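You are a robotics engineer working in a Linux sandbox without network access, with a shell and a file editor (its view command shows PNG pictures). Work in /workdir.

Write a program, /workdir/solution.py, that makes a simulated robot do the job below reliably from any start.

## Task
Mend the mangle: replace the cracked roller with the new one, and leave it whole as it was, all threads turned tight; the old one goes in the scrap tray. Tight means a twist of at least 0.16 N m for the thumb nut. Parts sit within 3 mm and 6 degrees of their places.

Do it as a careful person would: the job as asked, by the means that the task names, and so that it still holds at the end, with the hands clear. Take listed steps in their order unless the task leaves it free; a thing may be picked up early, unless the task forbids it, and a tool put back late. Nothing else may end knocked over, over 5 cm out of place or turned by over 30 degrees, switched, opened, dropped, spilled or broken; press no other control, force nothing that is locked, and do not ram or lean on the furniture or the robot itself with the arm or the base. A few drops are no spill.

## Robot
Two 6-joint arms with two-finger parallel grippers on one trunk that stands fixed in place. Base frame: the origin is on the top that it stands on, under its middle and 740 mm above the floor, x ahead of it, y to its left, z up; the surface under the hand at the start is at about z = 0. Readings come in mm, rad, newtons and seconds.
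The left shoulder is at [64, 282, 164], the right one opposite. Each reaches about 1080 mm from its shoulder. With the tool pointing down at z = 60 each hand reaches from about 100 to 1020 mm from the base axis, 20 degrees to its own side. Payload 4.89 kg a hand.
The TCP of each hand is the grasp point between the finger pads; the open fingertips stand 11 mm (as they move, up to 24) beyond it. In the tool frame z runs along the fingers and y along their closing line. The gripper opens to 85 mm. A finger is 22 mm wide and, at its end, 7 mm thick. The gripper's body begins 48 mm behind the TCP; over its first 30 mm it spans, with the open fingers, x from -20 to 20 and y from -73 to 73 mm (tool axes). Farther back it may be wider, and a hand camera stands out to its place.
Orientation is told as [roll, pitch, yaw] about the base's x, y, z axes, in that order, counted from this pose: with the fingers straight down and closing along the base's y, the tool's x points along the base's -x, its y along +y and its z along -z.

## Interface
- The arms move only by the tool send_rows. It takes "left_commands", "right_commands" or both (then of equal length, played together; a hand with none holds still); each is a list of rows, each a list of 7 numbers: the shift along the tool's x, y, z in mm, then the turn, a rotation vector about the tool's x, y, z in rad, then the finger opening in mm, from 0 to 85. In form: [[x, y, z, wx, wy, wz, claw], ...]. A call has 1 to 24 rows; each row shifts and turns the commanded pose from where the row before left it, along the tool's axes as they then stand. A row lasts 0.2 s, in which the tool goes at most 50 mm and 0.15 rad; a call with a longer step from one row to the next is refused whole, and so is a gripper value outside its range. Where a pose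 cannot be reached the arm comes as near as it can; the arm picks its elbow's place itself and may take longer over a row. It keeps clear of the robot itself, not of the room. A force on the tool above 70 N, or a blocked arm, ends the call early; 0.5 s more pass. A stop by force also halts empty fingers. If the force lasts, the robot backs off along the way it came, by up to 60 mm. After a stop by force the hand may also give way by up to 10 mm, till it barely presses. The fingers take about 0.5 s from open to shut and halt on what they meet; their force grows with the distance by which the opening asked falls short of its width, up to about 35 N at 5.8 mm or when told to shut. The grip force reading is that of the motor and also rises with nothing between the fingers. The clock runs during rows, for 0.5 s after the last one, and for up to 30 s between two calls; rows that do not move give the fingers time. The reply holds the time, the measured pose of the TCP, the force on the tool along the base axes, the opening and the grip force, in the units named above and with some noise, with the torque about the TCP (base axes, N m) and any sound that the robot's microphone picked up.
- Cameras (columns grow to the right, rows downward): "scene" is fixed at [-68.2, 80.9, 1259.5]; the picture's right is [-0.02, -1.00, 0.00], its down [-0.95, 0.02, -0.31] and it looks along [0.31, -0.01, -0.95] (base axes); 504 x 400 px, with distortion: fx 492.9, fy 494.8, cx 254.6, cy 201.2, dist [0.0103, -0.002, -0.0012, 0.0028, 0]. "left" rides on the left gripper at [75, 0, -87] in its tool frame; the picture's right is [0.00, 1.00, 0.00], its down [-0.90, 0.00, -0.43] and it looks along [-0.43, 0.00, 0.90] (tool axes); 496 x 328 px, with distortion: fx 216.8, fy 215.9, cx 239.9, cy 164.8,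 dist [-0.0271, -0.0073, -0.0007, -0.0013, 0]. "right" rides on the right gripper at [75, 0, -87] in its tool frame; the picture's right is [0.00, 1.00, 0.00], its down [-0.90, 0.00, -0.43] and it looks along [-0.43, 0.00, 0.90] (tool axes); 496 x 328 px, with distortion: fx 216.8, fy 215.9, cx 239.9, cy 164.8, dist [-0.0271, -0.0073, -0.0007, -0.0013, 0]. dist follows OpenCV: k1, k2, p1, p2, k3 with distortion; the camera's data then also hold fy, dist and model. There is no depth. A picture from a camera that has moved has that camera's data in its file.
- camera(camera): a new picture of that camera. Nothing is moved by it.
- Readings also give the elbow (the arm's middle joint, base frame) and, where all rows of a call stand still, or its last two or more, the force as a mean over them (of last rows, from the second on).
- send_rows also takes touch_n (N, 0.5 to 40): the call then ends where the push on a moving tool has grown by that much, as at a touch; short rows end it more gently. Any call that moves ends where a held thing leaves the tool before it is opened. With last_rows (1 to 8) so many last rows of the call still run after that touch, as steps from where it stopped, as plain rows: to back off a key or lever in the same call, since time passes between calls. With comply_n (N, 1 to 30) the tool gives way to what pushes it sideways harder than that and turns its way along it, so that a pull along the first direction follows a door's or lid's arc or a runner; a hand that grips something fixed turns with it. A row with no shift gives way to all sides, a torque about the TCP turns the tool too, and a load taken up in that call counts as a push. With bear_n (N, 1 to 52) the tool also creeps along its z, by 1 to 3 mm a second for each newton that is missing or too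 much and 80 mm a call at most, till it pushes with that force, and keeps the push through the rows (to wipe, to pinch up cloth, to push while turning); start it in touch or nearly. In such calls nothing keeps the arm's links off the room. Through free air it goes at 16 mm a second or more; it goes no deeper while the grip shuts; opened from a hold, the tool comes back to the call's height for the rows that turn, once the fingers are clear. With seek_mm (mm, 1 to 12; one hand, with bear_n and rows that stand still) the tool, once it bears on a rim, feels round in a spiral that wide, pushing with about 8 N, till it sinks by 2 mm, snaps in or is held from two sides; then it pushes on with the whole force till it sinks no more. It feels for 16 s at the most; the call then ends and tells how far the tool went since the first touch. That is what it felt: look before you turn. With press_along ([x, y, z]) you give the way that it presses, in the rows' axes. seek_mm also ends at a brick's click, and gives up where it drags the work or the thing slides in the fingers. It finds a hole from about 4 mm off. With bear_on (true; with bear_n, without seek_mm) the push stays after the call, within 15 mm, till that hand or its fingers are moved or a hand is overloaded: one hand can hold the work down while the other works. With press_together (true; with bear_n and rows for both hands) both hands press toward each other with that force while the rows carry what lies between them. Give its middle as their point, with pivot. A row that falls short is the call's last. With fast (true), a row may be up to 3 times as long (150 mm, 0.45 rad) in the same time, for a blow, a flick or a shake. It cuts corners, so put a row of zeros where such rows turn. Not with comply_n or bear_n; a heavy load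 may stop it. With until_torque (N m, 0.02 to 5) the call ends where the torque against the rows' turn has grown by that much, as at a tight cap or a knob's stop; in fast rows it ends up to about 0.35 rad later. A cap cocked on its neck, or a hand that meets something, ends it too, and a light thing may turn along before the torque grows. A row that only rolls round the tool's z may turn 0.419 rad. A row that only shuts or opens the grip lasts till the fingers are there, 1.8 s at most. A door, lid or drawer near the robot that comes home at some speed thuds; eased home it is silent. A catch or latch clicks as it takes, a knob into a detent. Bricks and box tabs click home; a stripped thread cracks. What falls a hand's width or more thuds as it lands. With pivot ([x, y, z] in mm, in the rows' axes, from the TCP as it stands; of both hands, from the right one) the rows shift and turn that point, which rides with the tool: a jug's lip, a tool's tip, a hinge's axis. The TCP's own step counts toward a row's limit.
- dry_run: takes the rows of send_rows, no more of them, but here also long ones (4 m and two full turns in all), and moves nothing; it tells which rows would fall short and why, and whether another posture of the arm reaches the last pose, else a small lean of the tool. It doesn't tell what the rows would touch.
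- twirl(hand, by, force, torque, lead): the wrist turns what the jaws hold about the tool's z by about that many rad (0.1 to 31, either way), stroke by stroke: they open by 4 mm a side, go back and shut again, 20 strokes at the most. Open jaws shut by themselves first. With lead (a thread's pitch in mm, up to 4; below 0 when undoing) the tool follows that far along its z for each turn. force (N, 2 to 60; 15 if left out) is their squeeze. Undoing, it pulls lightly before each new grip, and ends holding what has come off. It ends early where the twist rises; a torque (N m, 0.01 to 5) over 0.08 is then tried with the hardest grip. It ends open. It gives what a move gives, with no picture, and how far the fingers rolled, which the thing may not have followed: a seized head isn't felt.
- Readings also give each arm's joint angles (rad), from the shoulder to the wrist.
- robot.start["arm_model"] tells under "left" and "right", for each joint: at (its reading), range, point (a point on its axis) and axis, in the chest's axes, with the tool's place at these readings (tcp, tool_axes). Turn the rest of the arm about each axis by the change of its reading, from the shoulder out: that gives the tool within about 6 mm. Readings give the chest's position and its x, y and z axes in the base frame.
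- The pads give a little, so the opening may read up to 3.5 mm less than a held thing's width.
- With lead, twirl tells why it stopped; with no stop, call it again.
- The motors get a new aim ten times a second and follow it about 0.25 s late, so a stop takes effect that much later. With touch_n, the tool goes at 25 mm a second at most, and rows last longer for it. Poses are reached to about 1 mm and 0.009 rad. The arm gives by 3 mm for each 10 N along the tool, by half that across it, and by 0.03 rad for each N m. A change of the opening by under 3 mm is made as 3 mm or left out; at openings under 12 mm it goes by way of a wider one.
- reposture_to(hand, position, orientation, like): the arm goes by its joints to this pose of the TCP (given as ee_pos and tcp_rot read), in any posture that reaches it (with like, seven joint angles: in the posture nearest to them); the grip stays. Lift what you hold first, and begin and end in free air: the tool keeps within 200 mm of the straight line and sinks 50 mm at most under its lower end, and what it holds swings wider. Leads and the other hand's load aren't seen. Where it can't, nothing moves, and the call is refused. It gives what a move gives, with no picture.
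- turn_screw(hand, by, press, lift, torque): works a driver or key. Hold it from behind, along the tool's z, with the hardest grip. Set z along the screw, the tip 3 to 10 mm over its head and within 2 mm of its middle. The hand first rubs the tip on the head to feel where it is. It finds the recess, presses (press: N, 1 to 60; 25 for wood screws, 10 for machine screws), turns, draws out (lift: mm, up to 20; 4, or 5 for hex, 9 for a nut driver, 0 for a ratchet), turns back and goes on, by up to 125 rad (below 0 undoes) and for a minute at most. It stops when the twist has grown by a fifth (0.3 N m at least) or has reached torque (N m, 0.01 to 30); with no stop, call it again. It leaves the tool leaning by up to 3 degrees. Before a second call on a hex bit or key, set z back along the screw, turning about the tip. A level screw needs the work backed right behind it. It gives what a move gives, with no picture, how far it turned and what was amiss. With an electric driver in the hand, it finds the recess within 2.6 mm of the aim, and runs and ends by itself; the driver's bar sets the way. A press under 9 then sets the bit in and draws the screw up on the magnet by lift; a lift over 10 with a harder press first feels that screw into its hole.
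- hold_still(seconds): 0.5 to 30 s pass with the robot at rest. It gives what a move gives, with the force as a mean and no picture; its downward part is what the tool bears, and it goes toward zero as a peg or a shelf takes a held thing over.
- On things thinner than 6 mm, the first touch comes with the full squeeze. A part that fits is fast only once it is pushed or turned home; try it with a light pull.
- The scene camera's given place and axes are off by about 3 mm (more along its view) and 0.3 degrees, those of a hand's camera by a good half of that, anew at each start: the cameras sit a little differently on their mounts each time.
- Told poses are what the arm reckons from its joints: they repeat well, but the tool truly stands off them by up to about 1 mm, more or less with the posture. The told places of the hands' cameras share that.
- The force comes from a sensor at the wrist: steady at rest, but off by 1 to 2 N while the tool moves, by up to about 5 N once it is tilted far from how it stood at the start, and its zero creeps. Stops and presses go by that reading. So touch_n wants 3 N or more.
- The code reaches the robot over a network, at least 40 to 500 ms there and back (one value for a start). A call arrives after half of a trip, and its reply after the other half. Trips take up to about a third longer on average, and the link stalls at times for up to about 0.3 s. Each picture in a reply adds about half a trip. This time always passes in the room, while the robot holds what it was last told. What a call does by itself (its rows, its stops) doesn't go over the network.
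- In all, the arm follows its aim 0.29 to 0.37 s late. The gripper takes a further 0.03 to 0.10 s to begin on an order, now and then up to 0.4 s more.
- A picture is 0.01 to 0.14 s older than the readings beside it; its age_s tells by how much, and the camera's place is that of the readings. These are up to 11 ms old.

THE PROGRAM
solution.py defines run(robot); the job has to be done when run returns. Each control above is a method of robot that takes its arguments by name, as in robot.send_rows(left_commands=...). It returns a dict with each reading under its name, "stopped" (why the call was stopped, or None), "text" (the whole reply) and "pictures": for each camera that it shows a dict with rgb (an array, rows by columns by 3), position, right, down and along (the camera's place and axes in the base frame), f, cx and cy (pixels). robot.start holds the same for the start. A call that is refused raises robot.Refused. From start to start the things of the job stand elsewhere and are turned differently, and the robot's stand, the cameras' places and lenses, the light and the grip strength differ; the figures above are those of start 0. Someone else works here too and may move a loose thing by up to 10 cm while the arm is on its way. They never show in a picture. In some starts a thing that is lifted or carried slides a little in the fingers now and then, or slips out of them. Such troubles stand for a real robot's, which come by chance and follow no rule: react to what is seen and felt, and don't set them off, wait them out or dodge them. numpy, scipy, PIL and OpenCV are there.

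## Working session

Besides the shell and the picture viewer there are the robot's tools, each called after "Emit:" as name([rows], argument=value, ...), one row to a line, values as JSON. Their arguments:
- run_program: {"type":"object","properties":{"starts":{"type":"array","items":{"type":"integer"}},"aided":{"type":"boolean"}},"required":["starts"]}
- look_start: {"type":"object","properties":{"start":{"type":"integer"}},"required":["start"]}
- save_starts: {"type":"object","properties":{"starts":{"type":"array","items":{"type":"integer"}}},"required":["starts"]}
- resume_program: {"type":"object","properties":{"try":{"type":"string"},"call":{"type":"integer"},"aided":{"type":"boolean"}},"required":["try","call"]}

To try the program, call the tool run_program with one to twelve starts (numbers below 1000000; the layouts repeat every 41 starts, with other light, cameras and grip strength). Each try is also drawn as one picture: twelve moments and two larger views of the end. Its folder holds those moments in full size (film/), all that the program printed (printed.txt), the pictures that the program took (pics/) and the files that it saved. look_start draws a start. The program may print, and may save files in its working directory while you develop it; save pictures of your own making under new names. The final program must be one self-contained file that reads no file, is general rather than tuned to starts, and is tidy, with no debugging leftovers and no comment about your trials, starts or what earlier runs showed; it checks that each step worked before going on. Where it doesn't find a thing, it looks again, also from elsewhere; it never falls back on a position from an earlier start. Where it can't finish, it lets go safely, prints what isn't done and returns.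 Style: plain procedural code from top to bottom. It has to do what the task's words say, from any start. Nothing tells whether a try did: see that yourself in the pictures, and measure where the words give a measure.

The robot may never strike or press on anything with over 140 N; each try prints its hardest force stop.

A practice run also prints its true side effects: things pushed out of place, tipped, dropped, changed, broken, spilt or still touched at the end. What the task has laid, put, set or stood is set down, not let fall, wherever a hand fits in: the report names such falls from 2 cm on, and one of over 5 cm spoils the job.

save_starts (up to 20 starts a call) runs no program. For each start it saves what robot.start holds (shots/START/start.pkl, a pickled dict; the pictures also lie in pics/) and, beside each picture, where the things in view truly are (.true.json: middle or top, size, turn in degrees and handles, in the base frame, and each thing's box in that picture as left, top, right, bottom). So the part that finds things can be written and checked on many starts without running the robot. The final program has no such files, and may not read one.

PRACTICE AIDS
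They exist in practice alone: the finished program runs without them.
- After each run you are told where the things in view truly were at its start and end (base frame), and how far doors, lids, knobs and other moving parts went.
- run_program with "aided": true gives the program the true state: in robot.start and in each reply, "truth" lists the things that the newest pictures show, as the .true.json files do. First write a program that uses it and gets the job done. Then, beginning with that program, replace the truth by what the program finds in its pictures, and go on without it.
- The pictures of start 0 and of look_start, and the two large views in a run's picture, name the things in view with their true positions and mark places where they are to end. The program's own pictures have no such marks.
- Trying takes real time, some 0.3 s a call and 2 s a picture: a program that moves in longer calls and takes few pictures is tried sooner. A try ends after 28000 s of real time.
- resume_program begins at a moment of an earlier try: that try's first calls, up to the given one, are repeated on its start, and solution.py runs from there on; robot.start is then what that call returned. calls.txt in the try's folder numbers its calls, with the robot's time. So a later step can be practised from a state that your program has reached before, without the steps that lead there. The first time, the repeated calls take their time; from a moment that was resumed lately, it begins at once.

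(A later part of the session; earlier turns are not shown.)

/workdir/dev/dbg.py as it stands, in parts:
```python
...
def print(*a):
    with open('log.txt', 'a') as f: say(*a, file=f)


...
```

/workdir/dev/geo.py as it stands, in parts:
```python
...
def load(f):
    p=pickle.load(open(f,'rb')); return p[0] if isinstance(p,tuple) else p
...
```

```bash
cd /workdir; cat dev/vis.py dev/mod.py
```

```text
# ---------------------------------------------------------------- pictures

# Colours relative to the table's: log(R/G), log(G/B), log(brightness).
COLOURS = {
    'table': [(0.01, 0.02, -0.25), (0, -0.01, 0), (-0.03, -0.06, 0.25), (0.01, 0.03, -0.7)],
    'wood': [(0, 0.13, 0), (-0.02, 0.09, 0.35), (-0.04, 0.05, 0.5), (-0.1, 0.04, 0.6)],
    'brass': [(0, 0.32, 0), (-0.04, 0.24, 0.45), (-0.12, 0.14, 0.8), (0.04, 0.48, -0.3)],
    'orange': [(0.12, 0.28, -0.3), (0.08, 0.18, -0.1), (0.16, 0.38, -0.7), (0.09, 0.17, -0.8)],
    'cream': [(-0.16, -0.12, 0.55), (-0.14, -0.09, 0.1)],
    'glare': [(-0.22, -0.22, 0.85), (-0.22, -0.05, 0.9)],
    'grey': [(-0.17, -0.15, -0.6), (-0.35, -0.45, -0.4), (-0.45, -0.35, 0.2)],
    'black': [(-0.17, -0.15, -1.2), (-0.08, -0.05, -1.4)],
    'green': [(-0.5, 0, -0.55), (-0.38, -0.1, 0.15), (-0.3, 0.05, -0.7)],
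    'red': [(0.25, -0.2, -0.1), (0.5, -0.17, -0.5), (0.75, -0.1, -1.2)],
}


def colour_shares(rgb):
    """For each colour class, how far every pixel belongs to it."""
    red, green, blue = np.moveaxis(np.log(cv2.GaussianBlur(rgb, (0, 0), 0.8) + 6), -1, 0)
    tint = np.dstack([red - green, green - blue, green])
    brown = tint[(np.abs(tint[..., 0] - 0.25) < 0.16) & (np.abs(tint[..., 1] - 0.27) < 0.17) & (green > 3.9)]
    table = np.median(brown, axis=0) if len(brown) > 500 else np.array([0.22, 0.27, 4.75])
    for _ in range(4):
        close = brown[np.linalg.norm(brown[:, :2] - table[:2], axis=1) < 0.05]
        table = np.median(close, axis=0) if len(close) > 200 else table
    scale = np.array([1.3, 1.0, 0.18], np.float32)
    tint = (tint - table.astype(np.float32)) * scale
    apart = np.stack([np.min([np.linalg.norm(tint - scale * np.float32(shade), axis=2) for shade in shades], axis=0)
                      for shades in COLOURS.values()])
    weight = np.exp((apart.min(axis=0) - apart) / 0.015)
    return dict(zip(COLOURS, weight / weight.sum(axis=0)))


def project(view, points):
    local = (points - view['position']) @ view['axes']
    return local[..., :2] / np.maximum(local[..., 2:], 1.0) * view['focal'] + view['centre']


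def sample(image, pixels):
    """The image at these pixels; zero outside it."""
    flat = np.clip(pixels, -9, 2000).reshape(-1, 2).astype(np.float32)
    flat = np.pad(flat, ((0, -len(flat) % 1024), (0, 0))).reshape(-1, 1024, 2)
    values = cv2.remap(image, flat, None, cv2.INTER_LINEAR).reshape(-1, *image.shape[2:])
    return values[:pixels.size // 2].reshape(pixels.shape[:-1] + image.shape[2:])


def fill_hull(image, view, points, value):
    if ((points - view['position']) @ view['axes'][:, 2]).min() > 5:
        hull = cv2.convexHull(np.clip(project(view, points), -4000, 4000).round().astype(np.int32))
        cv2.fillConvexPoly(image, hull, value)


def make_view(picture, hand, tool, opening):
    """A picture without distortion, with its camera's pose and a mask of what the fingers leave free."""
    matrix = np.array([[picture['f'], 0, picture['cx']], [0, picture['fy'], picture['cy']], [0, 0, 1]])
    rgb = cv2.undistort(picture['rgb'].astype(np.float32), matrix, np.array(picture['dist'], float))
    (p, R), (position, axes) = tool, world['mount'][hand]
    view = {'rgb': rgb, 'position': p + R @ position, 'axes': R @ axes,
            'focal': np.diag(matrix)[:2], 'centre': matrix[:2, 2] - 0.5}
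    mixed = rgb @ np.float32([[0.33, 1.2, 0], [0.34, -1.2, 1.2], [0.33, 0, -1.2]])
    view['mixed'] = cv2.GaussianBlur(mixed, (0, 0), 0.6)
    free = cv2.erode((rgb.max(axis=2) > 0).astype(np.float32), np.ones((7, 7)), borderValue=0)
    half, tip = opening / 2, tip_reach(opening)
    finger = [(12, half + 0.5, tip + 1), (12, half + 8, tip + 1), (12, half + 17, tip - 14), (12, half + 0.5, tip - 38)]
    links = [(20, half, tip - 39), (17, half + 31, tip - 42), (20, 10, -62), (17, half / 2 + 52, -68), (20, 12, -85)]
    for piece in (finger, links, [(13, 0, -47), (13, 38, -47), (38, 0, -70), (38, 38, -70)]):
        for side in (-1, 1):
            corners = np.array([(sign * x, side * y, z) for x, y, z in piece for sign in (-1, 1)])
            fill_hull(free, view, p + corners @ R.T, 0)
    view['free'] = free
    return view


# ---------------------------------------------------------------- fitting outlines

def line(start, end, spacing=3.0):
    start, end = np.array(start, float), np.array(end, float)
    length = np.linalg.norm(end - start)
    count = int(min(length / spacing, 45)) + 1
    steps = (np.arange(count)[:, None] + 0.5) / count
    return np.hstack([start + steps * (end - start), np.tile((end - start) / length, (count, 1))])


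def ring(centre, axis, radius):
    first, second = np.roll(axis, 1), np.roll(axis, 2)
    angles = np.linspace(0, 2 * PI, int(12 + 2 * radius), endpoint=False)[:, None]
    return np.hstack([centre + radius * (np.cos(angles) * first + np.sin(angles) * second),
                      np.cos(angles) * second - np.sin(angles) * first])


def shape(bricks=(), drums=(), marks=()):
    """Edges and solids of bricks (centre, size), drums (centre, axis, radius, length) and further marks."""
    edges, solids = list(marks), []
    for centre, size in bricks:
        centre, half = np.array(centre, float), np.array(size) / 2
        for axis in np.eye(3):
            for first, second in ((1, 1), (1, -1), (-1, 1), (-1, -1)):
                middle = centre + half * (first * np.roll(axis, 1) + second * np.roll(axis, 2))
                edges.append(line(middle - half * axis, middle + half * axis))
        normals = np.vstack([np.eye(3), -np.eye(3)])
        solids.append((normals, normals @ centre + np.tile(half, 2) - 0.3))
    for centre, axis, radius, length in drums:
        edges += [ring(centre + end * axis * length / 2, axis, radius) for end in (-1, 1)]
        normals = np.vstack([axis, -axis, ring(0, axis, 1.0)[:, :3]])
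        reach = np.r_[[length / 2 - 0.3] * 2, np.full(len(normals) - 2, 0.965 * radius)]
        solids.append((normals, normals @ centre + reach))
    return {'edges': np.vstack(edges), 'solids': solids, 'drums': drums}


def seen_edges(model, eye):
    """The model's edge points, with their directions, that can be seen from eye (in its own axes)."""
    edges = [model['edges']]
    for centre, axis, radius, length in model['drums']:
        toward = eye - centre - axis * ((eye - centre) @ axis)
        near = radius / max(np.linalg.norm(toward), 1e-6)
        if near < 0.9:
            for side in (-1, 1):
                limb = centre + near * (near * toward + side * np.sqrt(1 - near ** 2) * np.cross(axis, toward))
                edges.append(line(limb - axis * length / 2, limb + axis * length / 2))
    edges = np.vstack(edges)
    for normals, offsets in model['solids']:
        rate = (eye - edges[:, :3]) @ normals.T
        cross = (offsets - edges[:, :3] @ normals.T) / np.where(np.abs(rate) < 1e-9, 1e-9, rate)
        enter, leave = np.where(rate < 0, cross, 0).max(axis=1), np.where(rate >= 0, cross, 1).min(axis=1)
        edges = edges[np.maximum(enter, 0) >= leave]
    return edges


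def match_edges(view, model, pose, reach):
    """For each seen edge point: the Jacobian, the way to the nearest step in the picture, and how clear that is."""
    p, R = pose
    edges = seen_edges(model, (view['position'] - p) @ R)
    pixels = project(view, p + edges[:, :3] @ R.T)
    keep = sample(view['free'], pixels) > 0.9
    edges, pixels = edges[keep], pixels[keep]
    if len(edges) == 0:
        return np.zeros((0, 6)), np.zeros(0), np.zeros(0)
    points = edges[:, :3]
    moved = [project(view, p + (points + 0.01 * step) @ R.T) - pixels
             for step in [edges[:, 3:], X, Y, Z, *(np.cross(axis, points) / 100 for axis in np.eye(3))]]
    along = moved[0] / np.maximum(np.linalg.norm(moved[0], axis=1, keepdims=True), 1e-9)
    across = along[:, ::-1] * [-1, 1]
    jacobian = np.stack([(step * across).sum(axis=1) for step in moved[1:]], axis=1) * np.repeat([100, 10000], 3)
    ways = np.arange(-reach - 1, reach + 1.01, 0.5)
    grid = pixels[:, None] + ways[:, None] * across[:, None]
    profile = sum(sample(view['mixed'], grid + shift * along[:, None]) for shift in (-1.2, 0, 1.2)) / 3
    slope = np.linalg.norm(profile[:, 2:] - profile[:, :-2], axis=2)
    clear = slope / (0.06 * profile[:, 1:-1, 0] + 4)
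    clear = clear ** 2 / (1 + clear ** 2) * (sample(view['free'], grid[:, 1:-1]) > 0.9)
    peaks = (slope[:, 1:-1] >= slope[:, :-2]) & (slope[:, 1:-1] > slope[:, 2:])
    merit = peaks * clear[:, 1:-1] * np.exp(-0.5 * (ways[2:-2] / (0.7 * reach)) ** 2)
    rows, best = np.arange(len(points)), merit.argmax(axis=1)
    before, top, after = (slope[rows, best + step] for step in range(3))
    way = ways[2:-2][best] + 0.25 * np.clip((after - before) / np.maximum(2 * top - before - after, 1e-6), -1, 1)
    return jacobian, way, clear[rows, best + 1] * peaks[rows, best]


def fit_pose(views, model, pose, slack, reaches=(5, 5, 4, 3, 2, 2, 2)):
    """Pull a model's outline onto the pictures' edges. slack is the doubt in mm and rad, in the model's axes.

    Returns the pose and the share of the outline that found an edge."""
    p, R = pose
    total, stiffness, share = np.zeros(6), np.diag(1 / np.maximum(slack, 1e-5) ** 2), 0.0
    for reach in reaches:
        jacobian, way, clear = (np.concatenate(column) for column in
                                zip(*[match_edges(view, model, (p, R), reach) for view in views]))
        if len(way) < 20:
            return pose, 0.0
        step = np.zeros(6)
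        for tolerance in reach * np.array([1.0, 0.5, 0.3, 0.25]):
            weight = clear ** 2 / (1 + ((way - jacobian @ step) / tolerance) ** 2) ** 2 * min(1, 150 / len(way))
            step = np.linalg.solve(jacobian.T @ (weight[:, None] * jacobian) + stiffness,
                                   jacobian.T @ (weight * way) - stiffness @ total)
        p, R, total = p + R @ step[:3], R @ spin(step[3:]), total + step
        share = np.mean(clear * np.exp(-0.5 * ((way - jacobian @ step) / 0.7) ** 2))
    return (p, R), share


# ---------------------------------------------------------------- the things

# Straight pieces of the open gripper's outline, as its own camera sees them (tool axes, one side).
GRIPPER_OUTLINE = [((10.99, 47.98, 7.92), (11.08, 43.3, 7.49)), ((6.68, 42.0, 9.6), (-6.53, 41.84, 9.02)),
                   ((-9.26, 41.97, 5.54), (-9.48, 42.05, -22.33)), ((11.69, 12.89, -49.16), (11.36, 7.51, -48.98)),
                   ((11.35, 5.84, -49.48), (11.37, 1.0, -50.8)), ((7.59, 55.67, -2.13), (7.69, 55.65, -19.66)),
                   ((11.84, 43.65, 3.94), (11.93, 43.6, -23.62))]

# Each part in its own axes, from its middle: x is the way that lies along the rollers, z is up.
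ORIGIN = np.zeros(3)
NUT = shape(drums=[(2 * Z, Z, 14.8, 12), (-6 * Z, Z, 8.5, 4)], marks=[ring(end * 8 * Z, Z, 3.9) for end in (-1, 1)])
BLOCK = shape(bricks=[((-10.4, 0, -3), (2.8, 31.5, 48)), ((10.4, 0, -3), (2.8, 31.5, 48)), ((0, 0, -3), (18, 18, 48))],
              drums=[(24.3 * Z, Z, 7.5, 6.6)])
YOKE = shape(bricks=[(ORIGIN, (304, 32, 16))],
             marks=[ring(side * ROD_V * X + end * 8 * Z, Z, 4.75) for side in (-1, 1) for end in (-1, 1)])
ROLLER = shape(drums=[(ORIGIN, X, 21, 168), (ORIGIN, X, 8.4, 229)])


def calibrate(hand, picture):
    """Correct the camera's place on the hand by the outline of the open fingers in its picture."""
    position, axes = world['mount'][hand]
    view = make_view(picture, hand, (ORIGIN, np.eye(3)), 85)
    view['free'][:-3] = 1
    model = shape(marks=[line(np.multiply(a, (1, side, 1)) - position, np.multiply(b, (1, side, 1)) - position, 1.5)
                         for a, b in GRIPPER_OUTLINE for side in (-1, 1)])
    starts = [ORIGIN] + [sign * 2.5 * axes[:, i] for sign in (-1, 1) for i in range(3)]
    slack = np.array([2, 2, 2, 0.0015, 0.0015, 0.0015])
    (p, R), share = max((fit_pose([view], model, (position + start, np.eye(3)), slack, (8, 6, 4, 3, 2, 2))
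                         for start in starts), key=lambda result: result[1])
    if share > 0.6:
        world['mount'][hand] = R.T @ (position - p) + position, R.T @ axes
    return share
```

```bash
cd /workdir; cat dev/dbg.py dev/skel.py dev/tl.py
```

```text
import pickle
DBG = {'n': 0, 'last': {}}
say = print


def print(*a):
    with open('log.txt', 'a') as f: say(*a, file=f)


def log(hand, tag=''):
    r = world['reply']; h = hand
    print(f"{r['t']:.0f} {h[0]} {tag}", r[h+'_ee_pos'], r[h+'_tcp_rot'], 'F', force(h).round(1).tolist(), 'T', r[h+'_ft_torque'], 'op', r[h+'_opening'], r[h+'_grip_force'],
          *[l for l in r['text'].split('\n') if 'sound' in l or 'thud' in l or 'heard' in l])


def keep(reply, camera, tag):
    DBG['n'] += 1
    pic = dict(reply['pictures'][camera])
    pickle.dump((pic, reply.get('truth'), {k: v for k, v in world['reply'].items() if k not in ('pictures', 'truth', 'text', 'arm_model')}), open(f"p{DBG['n']:03d}_{tag}_{camera}.pkl", 'wb'))


def snap(hand, tag):
    r = world['robot'].camera(camera=hand)
    keep(r, hand, tag)
    for t in r['truth']:
        if 'centre' not in t or 'moves' in t: continue
        c = np.array(t['centre'])
        old = DBG['last'].setdefault(t['name'], [])
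        if not any(np.linalg.norm(c - o) < 3 for o in old):
            if c[2] < 60 or t['name'] == 'mangle leaflet': print('     seen', tag, t['name'], t['centre'], t['yaw'], t['tilt'], t['foot_top_z'])
            old.append(c)
    world['truth'] = r['truth']
    for t in r['truth']:
        if t['name'] in ('mangle leaflet', 'scrap tray', 'roller cradle', 'new roller', 'scrap'): world[t['name']] = t
    return r['truth']


def nearest(name, p):
    c = [t for t in world['truth'] if t['name'] == name]
    return min(c, key=lambda t: np.linalg.norm(np.array(t['centre']) - p)) if c else None


def inhand(hand, name, tag):
    snap(hand, tag); p, R = measured(hand); t = nearest(name, p)
    if t is None: print('   inhand none'); return None
    d = R.T @ (np.array(t['centre']) - p)
    print(f"   inhand {tag}", d.round(1), 'yaw', t['yaw'], 'tilt', t['tilt'], 'ft', t['foot_top_z'], 'op', reading(hand, 'opening'))
    return d


def rise(hand, z=TRAVEL_Z):
    p = world['aim'][hand][0]
    if p[2] < z - 1: return move(hand, [p[0], p[1], z])


def travel(hand, p, R, jaw=None, z=TRAVEL_Z):
    if rise(hand, min(z, 280)): raise Stuck('rise')
    if move(hand, [p[0], p[1], max(z, p[2])], R, jaw): raise Stuck('travel')
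    if move_exactly(hand, np.array(p, float), R): raise Stuck('down')


def idle(hand):
    s = 1 if hand == 'left' else -1
    rise(hand); p = world['aim'][hand][0]
    move(hand, [380, s * 293, 520], tool_axes(0), 85); move(hand, [380, s * 293, 640])


def put(hand, name, p, R, tag, jaw, z=TRAVEL_Z):
    travel(hand, p + 15 * Z, R, z=z); inhand(hand, name, tag + '_carried')
    move(hand, p - 12 * Z, step=4, touch_n=5); set_jaw(hand, jaw); move(hand, p + 50 * Z); snap(hand, tag + '_put')


def fetch(hand, name, p, yaw, grip_z, jaw, tag, turnmod=PI):
    for k in range(4):
        travel(hand, [p[0], p[1], 200], tool_axes(yaw), jaw, z=TRAVEL_Z if k == 0 else 200); snap(hand, tag + '_far'); t = nearest(name, p)
        if t is None: raise Stuck('lost')
        p = np.array(t['centre'], float)
        if name != 'thumb nut':
            y = np.radians(t['yaw']); yaw = yaw + (y - yaw + PI / 2) % PI - PI / 2
        g = np.array([p[0], p[1], p[2] + grip_z])
        move_exactly(hand, g + 45 * Z, tool_axes(yaw)); snap(hand, tag + '_near'); t = nearest(name, p)
        if t is None or np.linalg.norm(np.array(t['centre']) - p) > 2: continue
        if move(hand, g, step=5, touch_n=6): move(hand, g + 45 * Z); continue
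        set_jaw(hand, 0); log(hand, 'grip ' + tag)
        if reading(hand, 'opening') > 20:
            inhand(hand, name, tag + '_grip'); return yaw
        set_jaw(hand, jaw); move(hand, g + 45 * Z)
    raise Stuck('fetch')


def fit(hand, name, c, R, grip_z, up, tag, jaw, z=TRAVEL_Z):
    g = c + grip_z * Z
    travel(hand, g + up * Z, R, z=z); d = inhand(hand, name, tag + '_over')
    if d is None or np.linalg.norm(d) > 60: raise Stuck('lost ' + tag)
    if abs(d[0]) > 1: g = g - R[:, 0] * d[0]; move_exactly(hand, g + up * Z)
    for k in range(8):
        move(hand, g - 8 * Z, step=5, touch_n=8)
        p, f = measured(hand)[0], force(hand)
        if p[2] - d[2] < c[2] + 2: break
        send(hand, [[0, 0, 1.5, 0, 0, 0, 0]] + rest(hand)); log(hand, 'bear'); f = force(hand); p = measured(hand)[0]
        g[:2] = p[:2] + 0.5 * f[:2] / max(np.linalg.norm(f[:2]), 1)
        move(hand, [g[0], g[1], p[2] + 1])
    inhand(hand, name, tag + '_in')
    if jaw: set_jaw(hand, jaw); rise(hand, 275); snap(hand, tag + '_done')


def undo(hand, side):
    c = on_mangle(0, side * ROD_V, 235.5)
    travel(hand, c + 25 * Z, tool_axes(0), 46, z=275); snap(hand, 'nutover')
    move_exactly(hand, c); send(hand, roll_rows(2.9 - wrist_roll(hand), 46))
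    for k in range(10):
        a = -2.9 - wrist_roll(hand)
        send(hand, rest(hand, 1, 0) + roll_rows(a, 0, a / 2 / PI * THREAD_PITCH) + [[0, 0, -2, 0, 0, 0, 0]] + rest(hand, 2, 0))
        if k > 4: log(hand, f'pull {k}')
        if force(hand)[2] > -2.5: break
        send(hand, [[0, 0, 2, 0, 0, 0, 0]] + rest(hand, 1, 38) + roll_rows(5.8, 38))
    inhand(hand, 'thumb nut', 'nutoff')
    move(hand, measured(hand)[0] + 22 * Z, step=10)


def run(robot):
    world.update(robot=robot, reply=robot.start, jaw={'left': 85, 'right': 85})
    world['aim'] = {h: measured(h) for h in ('left', 'right')}
    world['shoulder'] = {h: np.array(robot.start['chest position']) + robot.start['arm_model'][h]['point'][0] for h in ('left', 'right')}
    try:
        job()
    except Stuck as e:
        print('STUCK', e); say('STUCK', e)
        for h in ('left', 'right', 'scene'): snap(h, 'stuck')
        print(world['truth'])


def job():
    for h, s in (('left', 1), ('right', -1)):
        move(h, [300, s * 220, 480], tool_axes(0), pause=1); snap(h, 'survey')
        y = nearest('yoke bar', Z)
        if y:
            n = [t['centre'] for t in world['truth'] if 'moves' in t and 0]
            world['origin'] = np.array([round((y['centre'][0] + 2) / 50) * 50 - 1.7, round(y['centre'][1] / 50) * 50, 0.]); world['yaw'] = 0.
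    print('origin', world['origin'])
    idle('left'); h = 'right'
    move(h, on_mangle(20, -100, 450), pause=1); snap(h, 'survey2')
    for yaw in (-PI / 2, 0, PI / 2, PI - 0.01):
        R = tool_axes(yaw); p = on_mangle(0, -ROD_V, 270)
        a = arm_posture(h, p, R)
        if abs(a[1]) > 3: continue
        move(h, p, R, pause=2); snap(h, 'calib'); print('model', round(a[0], 3), round(a[1], 3), reading(h, 'joint angles'), wrist_roll(h))
    nr = np.array(world['new roller']['centre']) - world['origin']
    shift = -90 if nr[0] > 60 and nr[1] < 100 else 0
    spots = {'nut-1': (130, -210), 'nut1': (130, -140 + shift * 0.2), 'block-1': (240, -330), 'block1': (140, -75 + shift * 0.1), 'yoke': (240, -140 + shift * 1.6)}
    if shift: spots['block-1'] = (140, -280 + 20); spots['nut-1'] = (-130, -200); spots['nut1'] = (130, -170); spots['yoke'] = (260, -300)
    Yw = PI / 2
    for side in (-1, 1):
        undo(h, side); put(h, 'thumb nut', on_mangle(*spots[f'nut{side}'], 27), tool_axes(Yw), f'nut{side}', 50, z=275)
    travel(h, on_mangle(0, 0, 270), tool_axes(Yw), 50); snap(h, 'yokeover'); move_exactly(h, on_mangle(0, 0, 218.5)); set_jaw(h, 0); inhand(h, 'yoke bar', 'yoke_grip')
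    move(h, on_mangle(0, 0, 265), step=10); put(h, 'yoke bar', on_mangle(*spots['yoke'], 25.5), tool_axes(Yw), 'yoke', 50)
    for side in (-1, 1):
        R = tool_axes(-side * Yw * -1)
        travel(h, on_mangle(0, side * BLOCK_V, 240), R, 46); snap(h, 'blockover'); move_exactly(h, on_mangle(0, side * BLOCK_V, 190)); set_jaw(h, 0); inhand(h, 'bearing block', 'block_grip')
        move(h, on_mangle(0, side * BLOCK_V, 225), step=10); put(h, 'bearing block', on_mangle(*spots[f'block{side}'], 51), tool_axes(Yw), f'block{side}', 50)
    travel(h, on_mangle(0, 0, 200), tool_axes(Yw), 62); snap(h, 'oldover'); move_exactly(h, on_mangle(0, 0, 140)); set_jaw(h, 0); inhand(h, 'cracked roller', 'old_grip')
    move(h, on_mangle(0, 0, 190), step=10); tr = world['scrap']['top']
    put(h, 'cracked roller', np.array([tr[0], tr[1], 35.]), tool_axes(0), 'old', 60)
    # new roller
    t = world['new roller']; p = np.array(t['centre'], float); best = None
    for hand in ('right', 'left'):
        for flip in (0, PI):
            yaw = np.radians(t['yaw']) + flip; R = tool_axes(yaw); g = p + 10 * Z
            a = arm_posture(hand, g, R); b = arm_posture(hand, g + 250 * Z, R)
            if not a or not b or abs(a[1]) > 2.8: continue
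            s = min(gap(a[2], mangle_boxes()), gap(hand_spheres(g, R, 60), mangle_boxes()), gap(b[2], mangle_boxes()))
            print('cand', hand, flip, round(s), round(a[1], 2))
            s = min(s, 30) - abs(a[1]) + (3 if hand == 'left' else 0)
            if best is None or s > best[0]: best = (s, hand, yaw)
    if best is None or best[0] < 0: raise Stuck('no grasp')
    hand = best[1]
    if hand == 'left': idle('right')
    yaw = fetch(hand, 'new roller', p, best[2], 10, 54, 'new')
    fit(hand, 'new roller', on_mangle(0, 0, ROLLER_Z), tool_axes(-Yw if hand == 'left' else Yw), 10, 55, 'new', 60)
    if hand == 'left': idle('left')
    for side in (-1, 1):
        fetch(h, 'bearing block', on_mangle(*spots[f'block{side}'], 27), Yw, 24, 50, f'block{side}')
        fit(h, 'bearing block', on_mangle(0, side * BLOCK_V, 166), tool_axes(side * Yw), 24, 35, f'block{side}', 46)
    fetch(h, 'yoke bar', on_mangle(*spots['yoke'], 8), Yw, 17.5, 50, 'yoke')
    fit(h, 'yoke bar', on_mangle(0, 0, 201), tool_axes(Yw), 17.5, 46, 'yoke', 46)
    for side in (-1, 1):
        fetch(h, 'thumb nut', on_mangle(*spots[f'nut{side}'], 8), Yw, 19, 50, f'nut{side}')
        fit(h, 'thumb nut', on_mangle(0, side * ROD_V, 225), tool_axes(0), 19, 22, f'nut{side}', 46, z=275)
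    idle(h)
# test helpers
import sys,glob,pickle,os,time
src=''.join(open(f'/workdir/dev/{n}.py').read() for n in os.environ.get('SRC','core vis mod').split())
exec(src)
np.set_printoptions(suppress=True,linewidth=200,precision=2)
def nominal_from(s,h):
    world['reply']=s; p,R=measured(h); pic=s['pictures'][h]
    return R.T@(pic['position']-p), R.T@np.column_stack([pic['right'],pic['down'],pic['along']])
NOM=(np.array([75,0,-87.]),Rotation.from_euler('xyz',[-25.49,0,90],degrees=True).as_matrix())
def view_of(rd,pic,h):
    world['reply']=rd; v=make_view(pic,h,measured(h),reading(h,'opening')); v['tool']=measured(h); return v
def load_view(fn):
    pic,tr,rd=pickle.load(open(fn,'rb')); v=view_of(rd,pic,fn.split('_')[-1][:-4]); v['truth']=tr; v['rd']=rd; return v
def setup(n):
    s=pickle.load(open(f'/workdir/shots/{n}/start.pkl','rb'))
    world['mount']={h:NOM for h in ('left','right')}
    return s
def overlay(view,model,pose,k=4,box=None,gam=0.7,col=(0,255,0),im=None):
    if im is None: im=cv2.resize((255*(view['rgb'][:,:,::-1].clip(0,255)/255.)**gam).astype(np.uint8),None,fx=k,fy=k,interpolation=cv2.INTER_CUBIC)
    p,R=pose; e=seen_edges(model,(view['position']-p)@R); u=project(view,p+e[:,:3]@R.T); fr=sample(view['free'],u)>0.9
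    for q,f in zip(u,fr): cv2.circle(im,tuple(((q+0.5)*k-0.5).round().astype(int).clip(-9999,9999).tolist()),1,col if f else (0,0,255),-1)
    if box:
        c=project(view,p); x,y=(c*k).astype(int); im=cv2.copyMakeBorder(im,box,box,box,box,0)
        x=int(np.clip(x,0,im.shape[1]-2*box)); y=int(np.clip(y,0,im.shape[0]-2*box)); im=im[y:y+2*box,x:x+2*box]
    return im
def montage(ims,n,out='/workdir/dev/v.png'):
    ims=list(ims)
    while len(ims)%n: ims.append(ims[0]*0)
    cv2.imwrite(out,np.vstack([np.hstack(ims[i:i+n]) for i in range(0,len(ims),n)]))
def label(im,t):
    im=np.ascontiguousarray(im); cv2.putText(im,t,(4,14),0,0.45,(0,255,255),1); return im
def setup_cal(n):
    s=setup(n%41)
    for h in ('left','right'): calibrate(h,s['pictures'][h])
    return s
def tpose(t): return np.array(t['centre'],float),spin(Z*np.radians(t['yaw']))
def tnear(v,name,p=None):
    p=v['tool'][0] if p is None else p
    c=[t for t in v['truth'] if t['name']==name]; return min(c,key=lambda t:np.linalg.norm(np.array(t['centre'])-p)) if c else None
```

```bash
cd /workdir; ls runs | tail -30; ls runs/016_start2; cat dev/up.py; cat shots/0/pics/000_right.true.json | head -80; ls shots/0/pics
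```

```text
002_start1
005_start0
006_start0
007_start0
008_start0
009_start0
010_start0
011_start0
012_start0
015_start1
015_start14
015_start33
015_start5
016_start10
016_start11
016_start12
016_start13
016_start15
016_start17
016_start19
016_start2
016_start3
016_start4
016_start6
016_start8
calls.txt
film
film.png
log.txt
p001_survey_left.pkl
p002_survey_right.pkl
p003_survey2_right.pkl
p004_calib_right.pkl
p005_calib_right.pkl
p006_calib_right.pkl
p007_calib_right.pkl
p008_nutover_right.pkl
p009_nutoff_right.pkl
p010_nut-1_carried_right.pkl
p011_nut-1_put_right.pkl
p012_nutover_right.pkl
p013_nutoff_right.pkl
p014_nut1_carried_right.pkl
p015_nut1_put_right.pkl
p016_yokeover_right.pkl
p017_yoke_grip_right.pkl
p018_yoke_carried_right.pkl
p019_yoke_put_right.pkl
p020_blockover_right.pkl
p021_block_grip_right.pkl
p022_block-1_carried_right.pkl
p023_block-1_put_right.pkl
p024_blockover_right.pkl
p025_block_grip_right.pkl
p026_block1_carried_right.pkl
p027_block1_put_right.pkl
p028_oldover_right.pkl
p029_old_grip_right.pkl
p030_old_carried_right.pkl
p031_old_put_right.pkl
p032_new_far_left.pkl
p033_new_near_left.pkl
p034_new_grip_left.pkl
p035_new_over_left.pkl
p036_new_in_left.pkl
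p037_new_done_left.pkl
p038_block-1_far_right.pkl
p039_block-1_near_right.pkl
p040_block-1_grip_right.pkl
p041_block-1_over_right.pkl
p042_block-1_in_right.pkl
p043_block-1_done_right.pkl
p044_block1_far_right.pkl
p045_block1_near_right.pkl
p046_block1_grip_right.pkl
p047_block1_over_right.pkl
p048_block1_in_right.pkl
p049_block1_done_right.pkl
p050_yoke_far_right.pkl
p051_yoke_near_right.pkl
p052_yoke_grip_right.pkl
p053_yoke_over_right.pkl
p054_yoke_in_right.pkl
p055_yoke_done_right.pkl
p056_nut-1_far_right.pkl
p057_nut-1_near_right.pkl
p058_nut-1_grip_right.pkl
p059_nut-1_over_right.pkl
p060_nut-1_in_right.pkl
p061_nut-1_done_right.pkl
p062_nut1_far_right.pkl
p063_nut1_near_right.pkl
p064_nut1_grip_right.pkl
p065_nut1_over_right.pkl
p066_nut1_in_right.pkl
p067_nut1_done_right.pkl
pics
printed.txt
solution.py
import sys,pickle,cv2,numpy as np
out=sys.argv[1]; k=float(sys.argv[2]); ims=[]
for f in sys.argv[3:]:
    if f.endswith('.pkl'):
        p=pickle.load(open(f,'rb')); p=p[0] if isinstance(p,tuple) else p
        im=p['rgb'][:,:,::-1]
    else: im=cv2.imread(f)
    im=cv2.resize(im[::-1,::-1],None,fx=k,fy=k,interpolation=cv2.INTER_CUBIC)
    cv2.putText(im,f.split('/')[-1],(5,20),0,0.6,(0,255,255),1)
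    ims.append(im)
n=max(1,int(2000//ims[0].shape[1])); n=min(n,len(ims))
while len(ims)%n: ims.append(ims[0]*0)
cv2.imwrite(out,np.vstack([np.hstack(ims[i:i+n]) for i in range(0,len(ims),n)]))
{"time_s": 0.0, "things": [{"name": "new roller", "centre": [227.0, 237.0, 21.0], "size": [228.0, 42.0, 42.0], "yaw": 23.0, "tilt": 0, "foot_top_z": [0.0, 42.0], "box": [373, -20, 406, 80]}, {"name": "bearing block", "centre": [298.0, 150.0, 166.0], "size": [25.0, 32.0, 54.0], "yaw": -90.0, "tilt": 2, "foot_top_z": [139.0, 193.0]}, {"name": "bearing block", "centre": [298.0, -50.0, 166.0], "size": [25.0, 32.0, 54.0], "yaw": -90.0, "tilt": 2, "foot_top_z": [139.0, 193.0]}, {"name": "yoke bar", "centre": [297.0, 50.0, 201.0], "size": [304.0, 32.0, 16.0], "yaw": -90.0, "tilt": 2, "foot_top_z": [193.0, 209.0], "box": [239, 47, 434, 74]}, {"name": "thumb nut", "centre": [298.0, 187.0, 217.0], "size": [30.0, 30.0, 16.0], "yaw": -90.0, "tilt": 0, "foot_top_z": [209.0, 225.0], "box": [415, 51, 440, 75]}, {"name": "thumb nut", "centre": [298.0, -87.0, 217.0], "size": [30.0, 30.0, 16.0], "yaw": -90.0, "tilt": 0, "foot_top_z": [209.0, 225.0], "box": [239, 48, 260, 71]}, {"name": "cracked roller", "centre": [299.0, 50.0, 130.0], "size": [228.0, 42.0, 42.0], "yaw": -90.0, "tilt": 1, "foot_top_z": [109.0, 152.0], "box": [275, 71, 365, 74]}, {"name": "scrap", "top": [318.0, -295.0, 4.0], "size": [109.0, 274.0], "yaw": -90.0}, {"name": "mangle leaflet", "centre": [524.0, 450.0, 133.0], "size": [420.0, 193.0, 265.0], "yaw": -86.0, "tilt": 0, "foot_top_z": [0.0, 265.0], "box": [353, 109, 512, 233]}, {"name": "cranked lower roller", "centre": [298.0, 31.0, 84.0], "moves": "turns", "axis": [0.0, -1.0, 0.0], "pivot": [298.0, 50.0, 88.0], "now": 0.0, "shut_open": [0.0, 360.0], "box": [211, 56, 275, 71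]}]}000_left.json
000_left.png
000_left.true.json
000_right.json
000_right.png
000_right.true.json
000_scene.json
000_scene.png
000_scene.true.json
```

View /workdir/start0/pics/000_right.png

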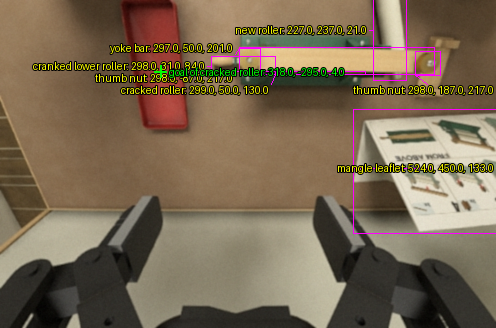

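```bash
cd /workdir; python dev/up.py dev/v.png 1.0 runs/015_start{1,5,14,33}/p00[12]*.pkl runs/016_start{2,3,11,19}/p00[12]*.pkl; python - <<'E'
import json,glob
for n in range(41):
    T={}
    for f in glob.glob(f'/workdir/shots/{n}/pics/*.true.json'):
        for t in json.load(open(f))['things']: T.setdefault(t['name'],t)
    y=T.get('yoke bar'); r=T.get('new roller'); c=T.get('roller cradle'); l=T.get('mangle leaflet')
    print(n, y and y['centre'][:2], 'R', r and (r['centre'],r['yaw']), 'C', c and (c['centre'],c['yaw']), 'L', l and (l['centre'][:2],l['yaw']))
E
```

```text
0 [297.0, 50.0] R ([227.0, 237.0, 21.0], 23.0) C None L ([524.0, 450.0], -86.0)
1 [348.0, -249.0] R ([398.0, 16.0, 21.0], 171.0) C ([358.0, 80.0, 13.0], 0.0) L ([629.0, 49.0], -90.0)
2 [347.0, 0.0] R ([443.0, 188.0, 21.0], 173.0) C None L None
3 [297.0, 0.0] R ([238.0, 227.0, 21.0], 17.0) C None L ([529.0, 370.0], -86.0)
4 [247.0, 150.0] R ([331.0, 318.0, 21.0], 120.0) C None L ([550.0, 499.0], -86.0)
5 [247.0, 150.0] R ([326.0, 296.0, 21.0], 96.0) C None L ([508.0, 432.0], -93.0)
6 [347.0, 50.0] R ([313.0, 307.0, 21.0], 32.0) C None L ([633.0, 376.0], -78.0)
7 [347.0, 50.0] R ([447.0, 131.0, 21.0], 98.0) C None L ([619.0, 281.0], -89.0)
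8 [297.0, 0.0] R ([371.0, 235.0, 21.0], -174.0) C None L None
9 [297.0, 50.0] R ([209.0, 173.0, 21.0], 87.0) C None L None
10 [298.0, -50.0] R ([355.0, 255.0, 36.0], 6.0) C None L None
11 [347.0, 50.0] R ([284.0, 322.0, 21.0], -171.0) C None L None
12 [347.0, -50.0] R ([370.0, 371.0, 21.0], 2.0) C None L None
13 [348.0, 50.0] R ([283.0, 329.0, 36.0], -13.0) C None L ([572.0, 439.0], -106.0)
14 [297.0, -50.0] R ([232.0, 152.0, 21.0], 5.0) C None L ([540.0, 202.0], -93.0)
15 [297.0, 0.0] R ([204.0, 167.0, 21.0], -127.0) C None L None
16 [348.0, 50.0] R ([512.0, 250.0, 21.0], 106.0) C None L None
17 [297.0, 0.0] R ([277.0, 201.0, 21.0], 169.0) C None L ([553.0, 345.0], -94.0)
18 [348.0, -251.0] R ([293.0, 12.0, 21.0], 17.0) C None L None
19 [347.0, 50.0] R ([387.0, 258.0, 21.0], -4.0) C None L ([659.0, 354.0], -86.0)
20 [297.0, 0.0] R ([202.0, 159.0, 21.0], -114.0) C None L None
21 [347.0, 50.0] R ([323.0, 283.0, 21.0], 9.0) C None L ([647.0, 410.0], -96.0)
22 [347.0, 50.0] R ([271.0, 258.0, 21.0], 174.0) C None L None
23 [347.0, 50.0] R ([344.0, 265.0, 21.0], 155.0) C None L None
24 [347.0, 50.0] R ([422.0, 295.0, 21.0], -173.0) C None L ([653.0, 425.0], -90.0)
25 [298.0, 50.0] R ([331.0, 373.0, 36.0], 35.0) C None L ([583.0, 479.0], -84.0)
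26 [348.0, 50.0] R ([352.0, 316.0, 36.0], -14.0) C None L ([651.0, 436.0], -84.0)
27 [348.0, 50.0] R ([442.0, 308.0, 36.0], 28.0) C ([442.0, 308.0, 13.0], 28.0) L ([664.0, 403.0], -90.0)
28 [347.0, 50.0] R ([274.0, 246.0, 21.0], 15.0) C None L ([595.0, 332.0], -87.0)
29 [297.0, -50.0] R ([335.0, 369.0, 21.0], 5.0) C None L None
30 [347.0, -50.0] R ([552.0, 116.0, 21.0], -81.0) C ([358.0, 280.0, 13.0], 0.0) L ([674.0, 314.0], -93.0)
31 [247.0, 150.0] R ([479.0, 154.0, 21.0], -91.0) C None L None
32 [197.0, 200.0] R ([341.0, 305.0, 21.0], -100.0) C None L ([481.0, 499.0], -97.0)
33 [247.0, 250.0] R ([312.0, 509.0, 21.0], -5.0) C None L ([556.0, 633.0], -92.0)
34 [298.0, 0.0] R ([249.0, 240.0, 36.0], 6.0) C None L ([553.0, 263.0], -78.0)
35 [297.0, -50.0] R ([305.0, 367.0, 21.0], -1.0) C None L ([572.0, 290.0], -79.0)
36 [297.0, 0.0] R ([273.0, 233.0, 21.0], -171.0) C None L None
37 [248.0, 250.0] R ([389.0, 389.0, 21.0], 105.0) C None L ([524.0, 581.0], -96.0)
38 [349.0, -251.0] R ([345.0, 18.0, 21.0], -168.0) C None L ([639.0, 70.0], -80.0)
39 [297.0, 0.0] R ([245.0, 138.0, 33.0], -171.0) C None L ([560.0, 255.0], -95.0)
40 [347.0, 50.0] R ([341.0, 259.0, 21.0], 174.0) C None L ([619.0, 424.0], -94.0)
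```

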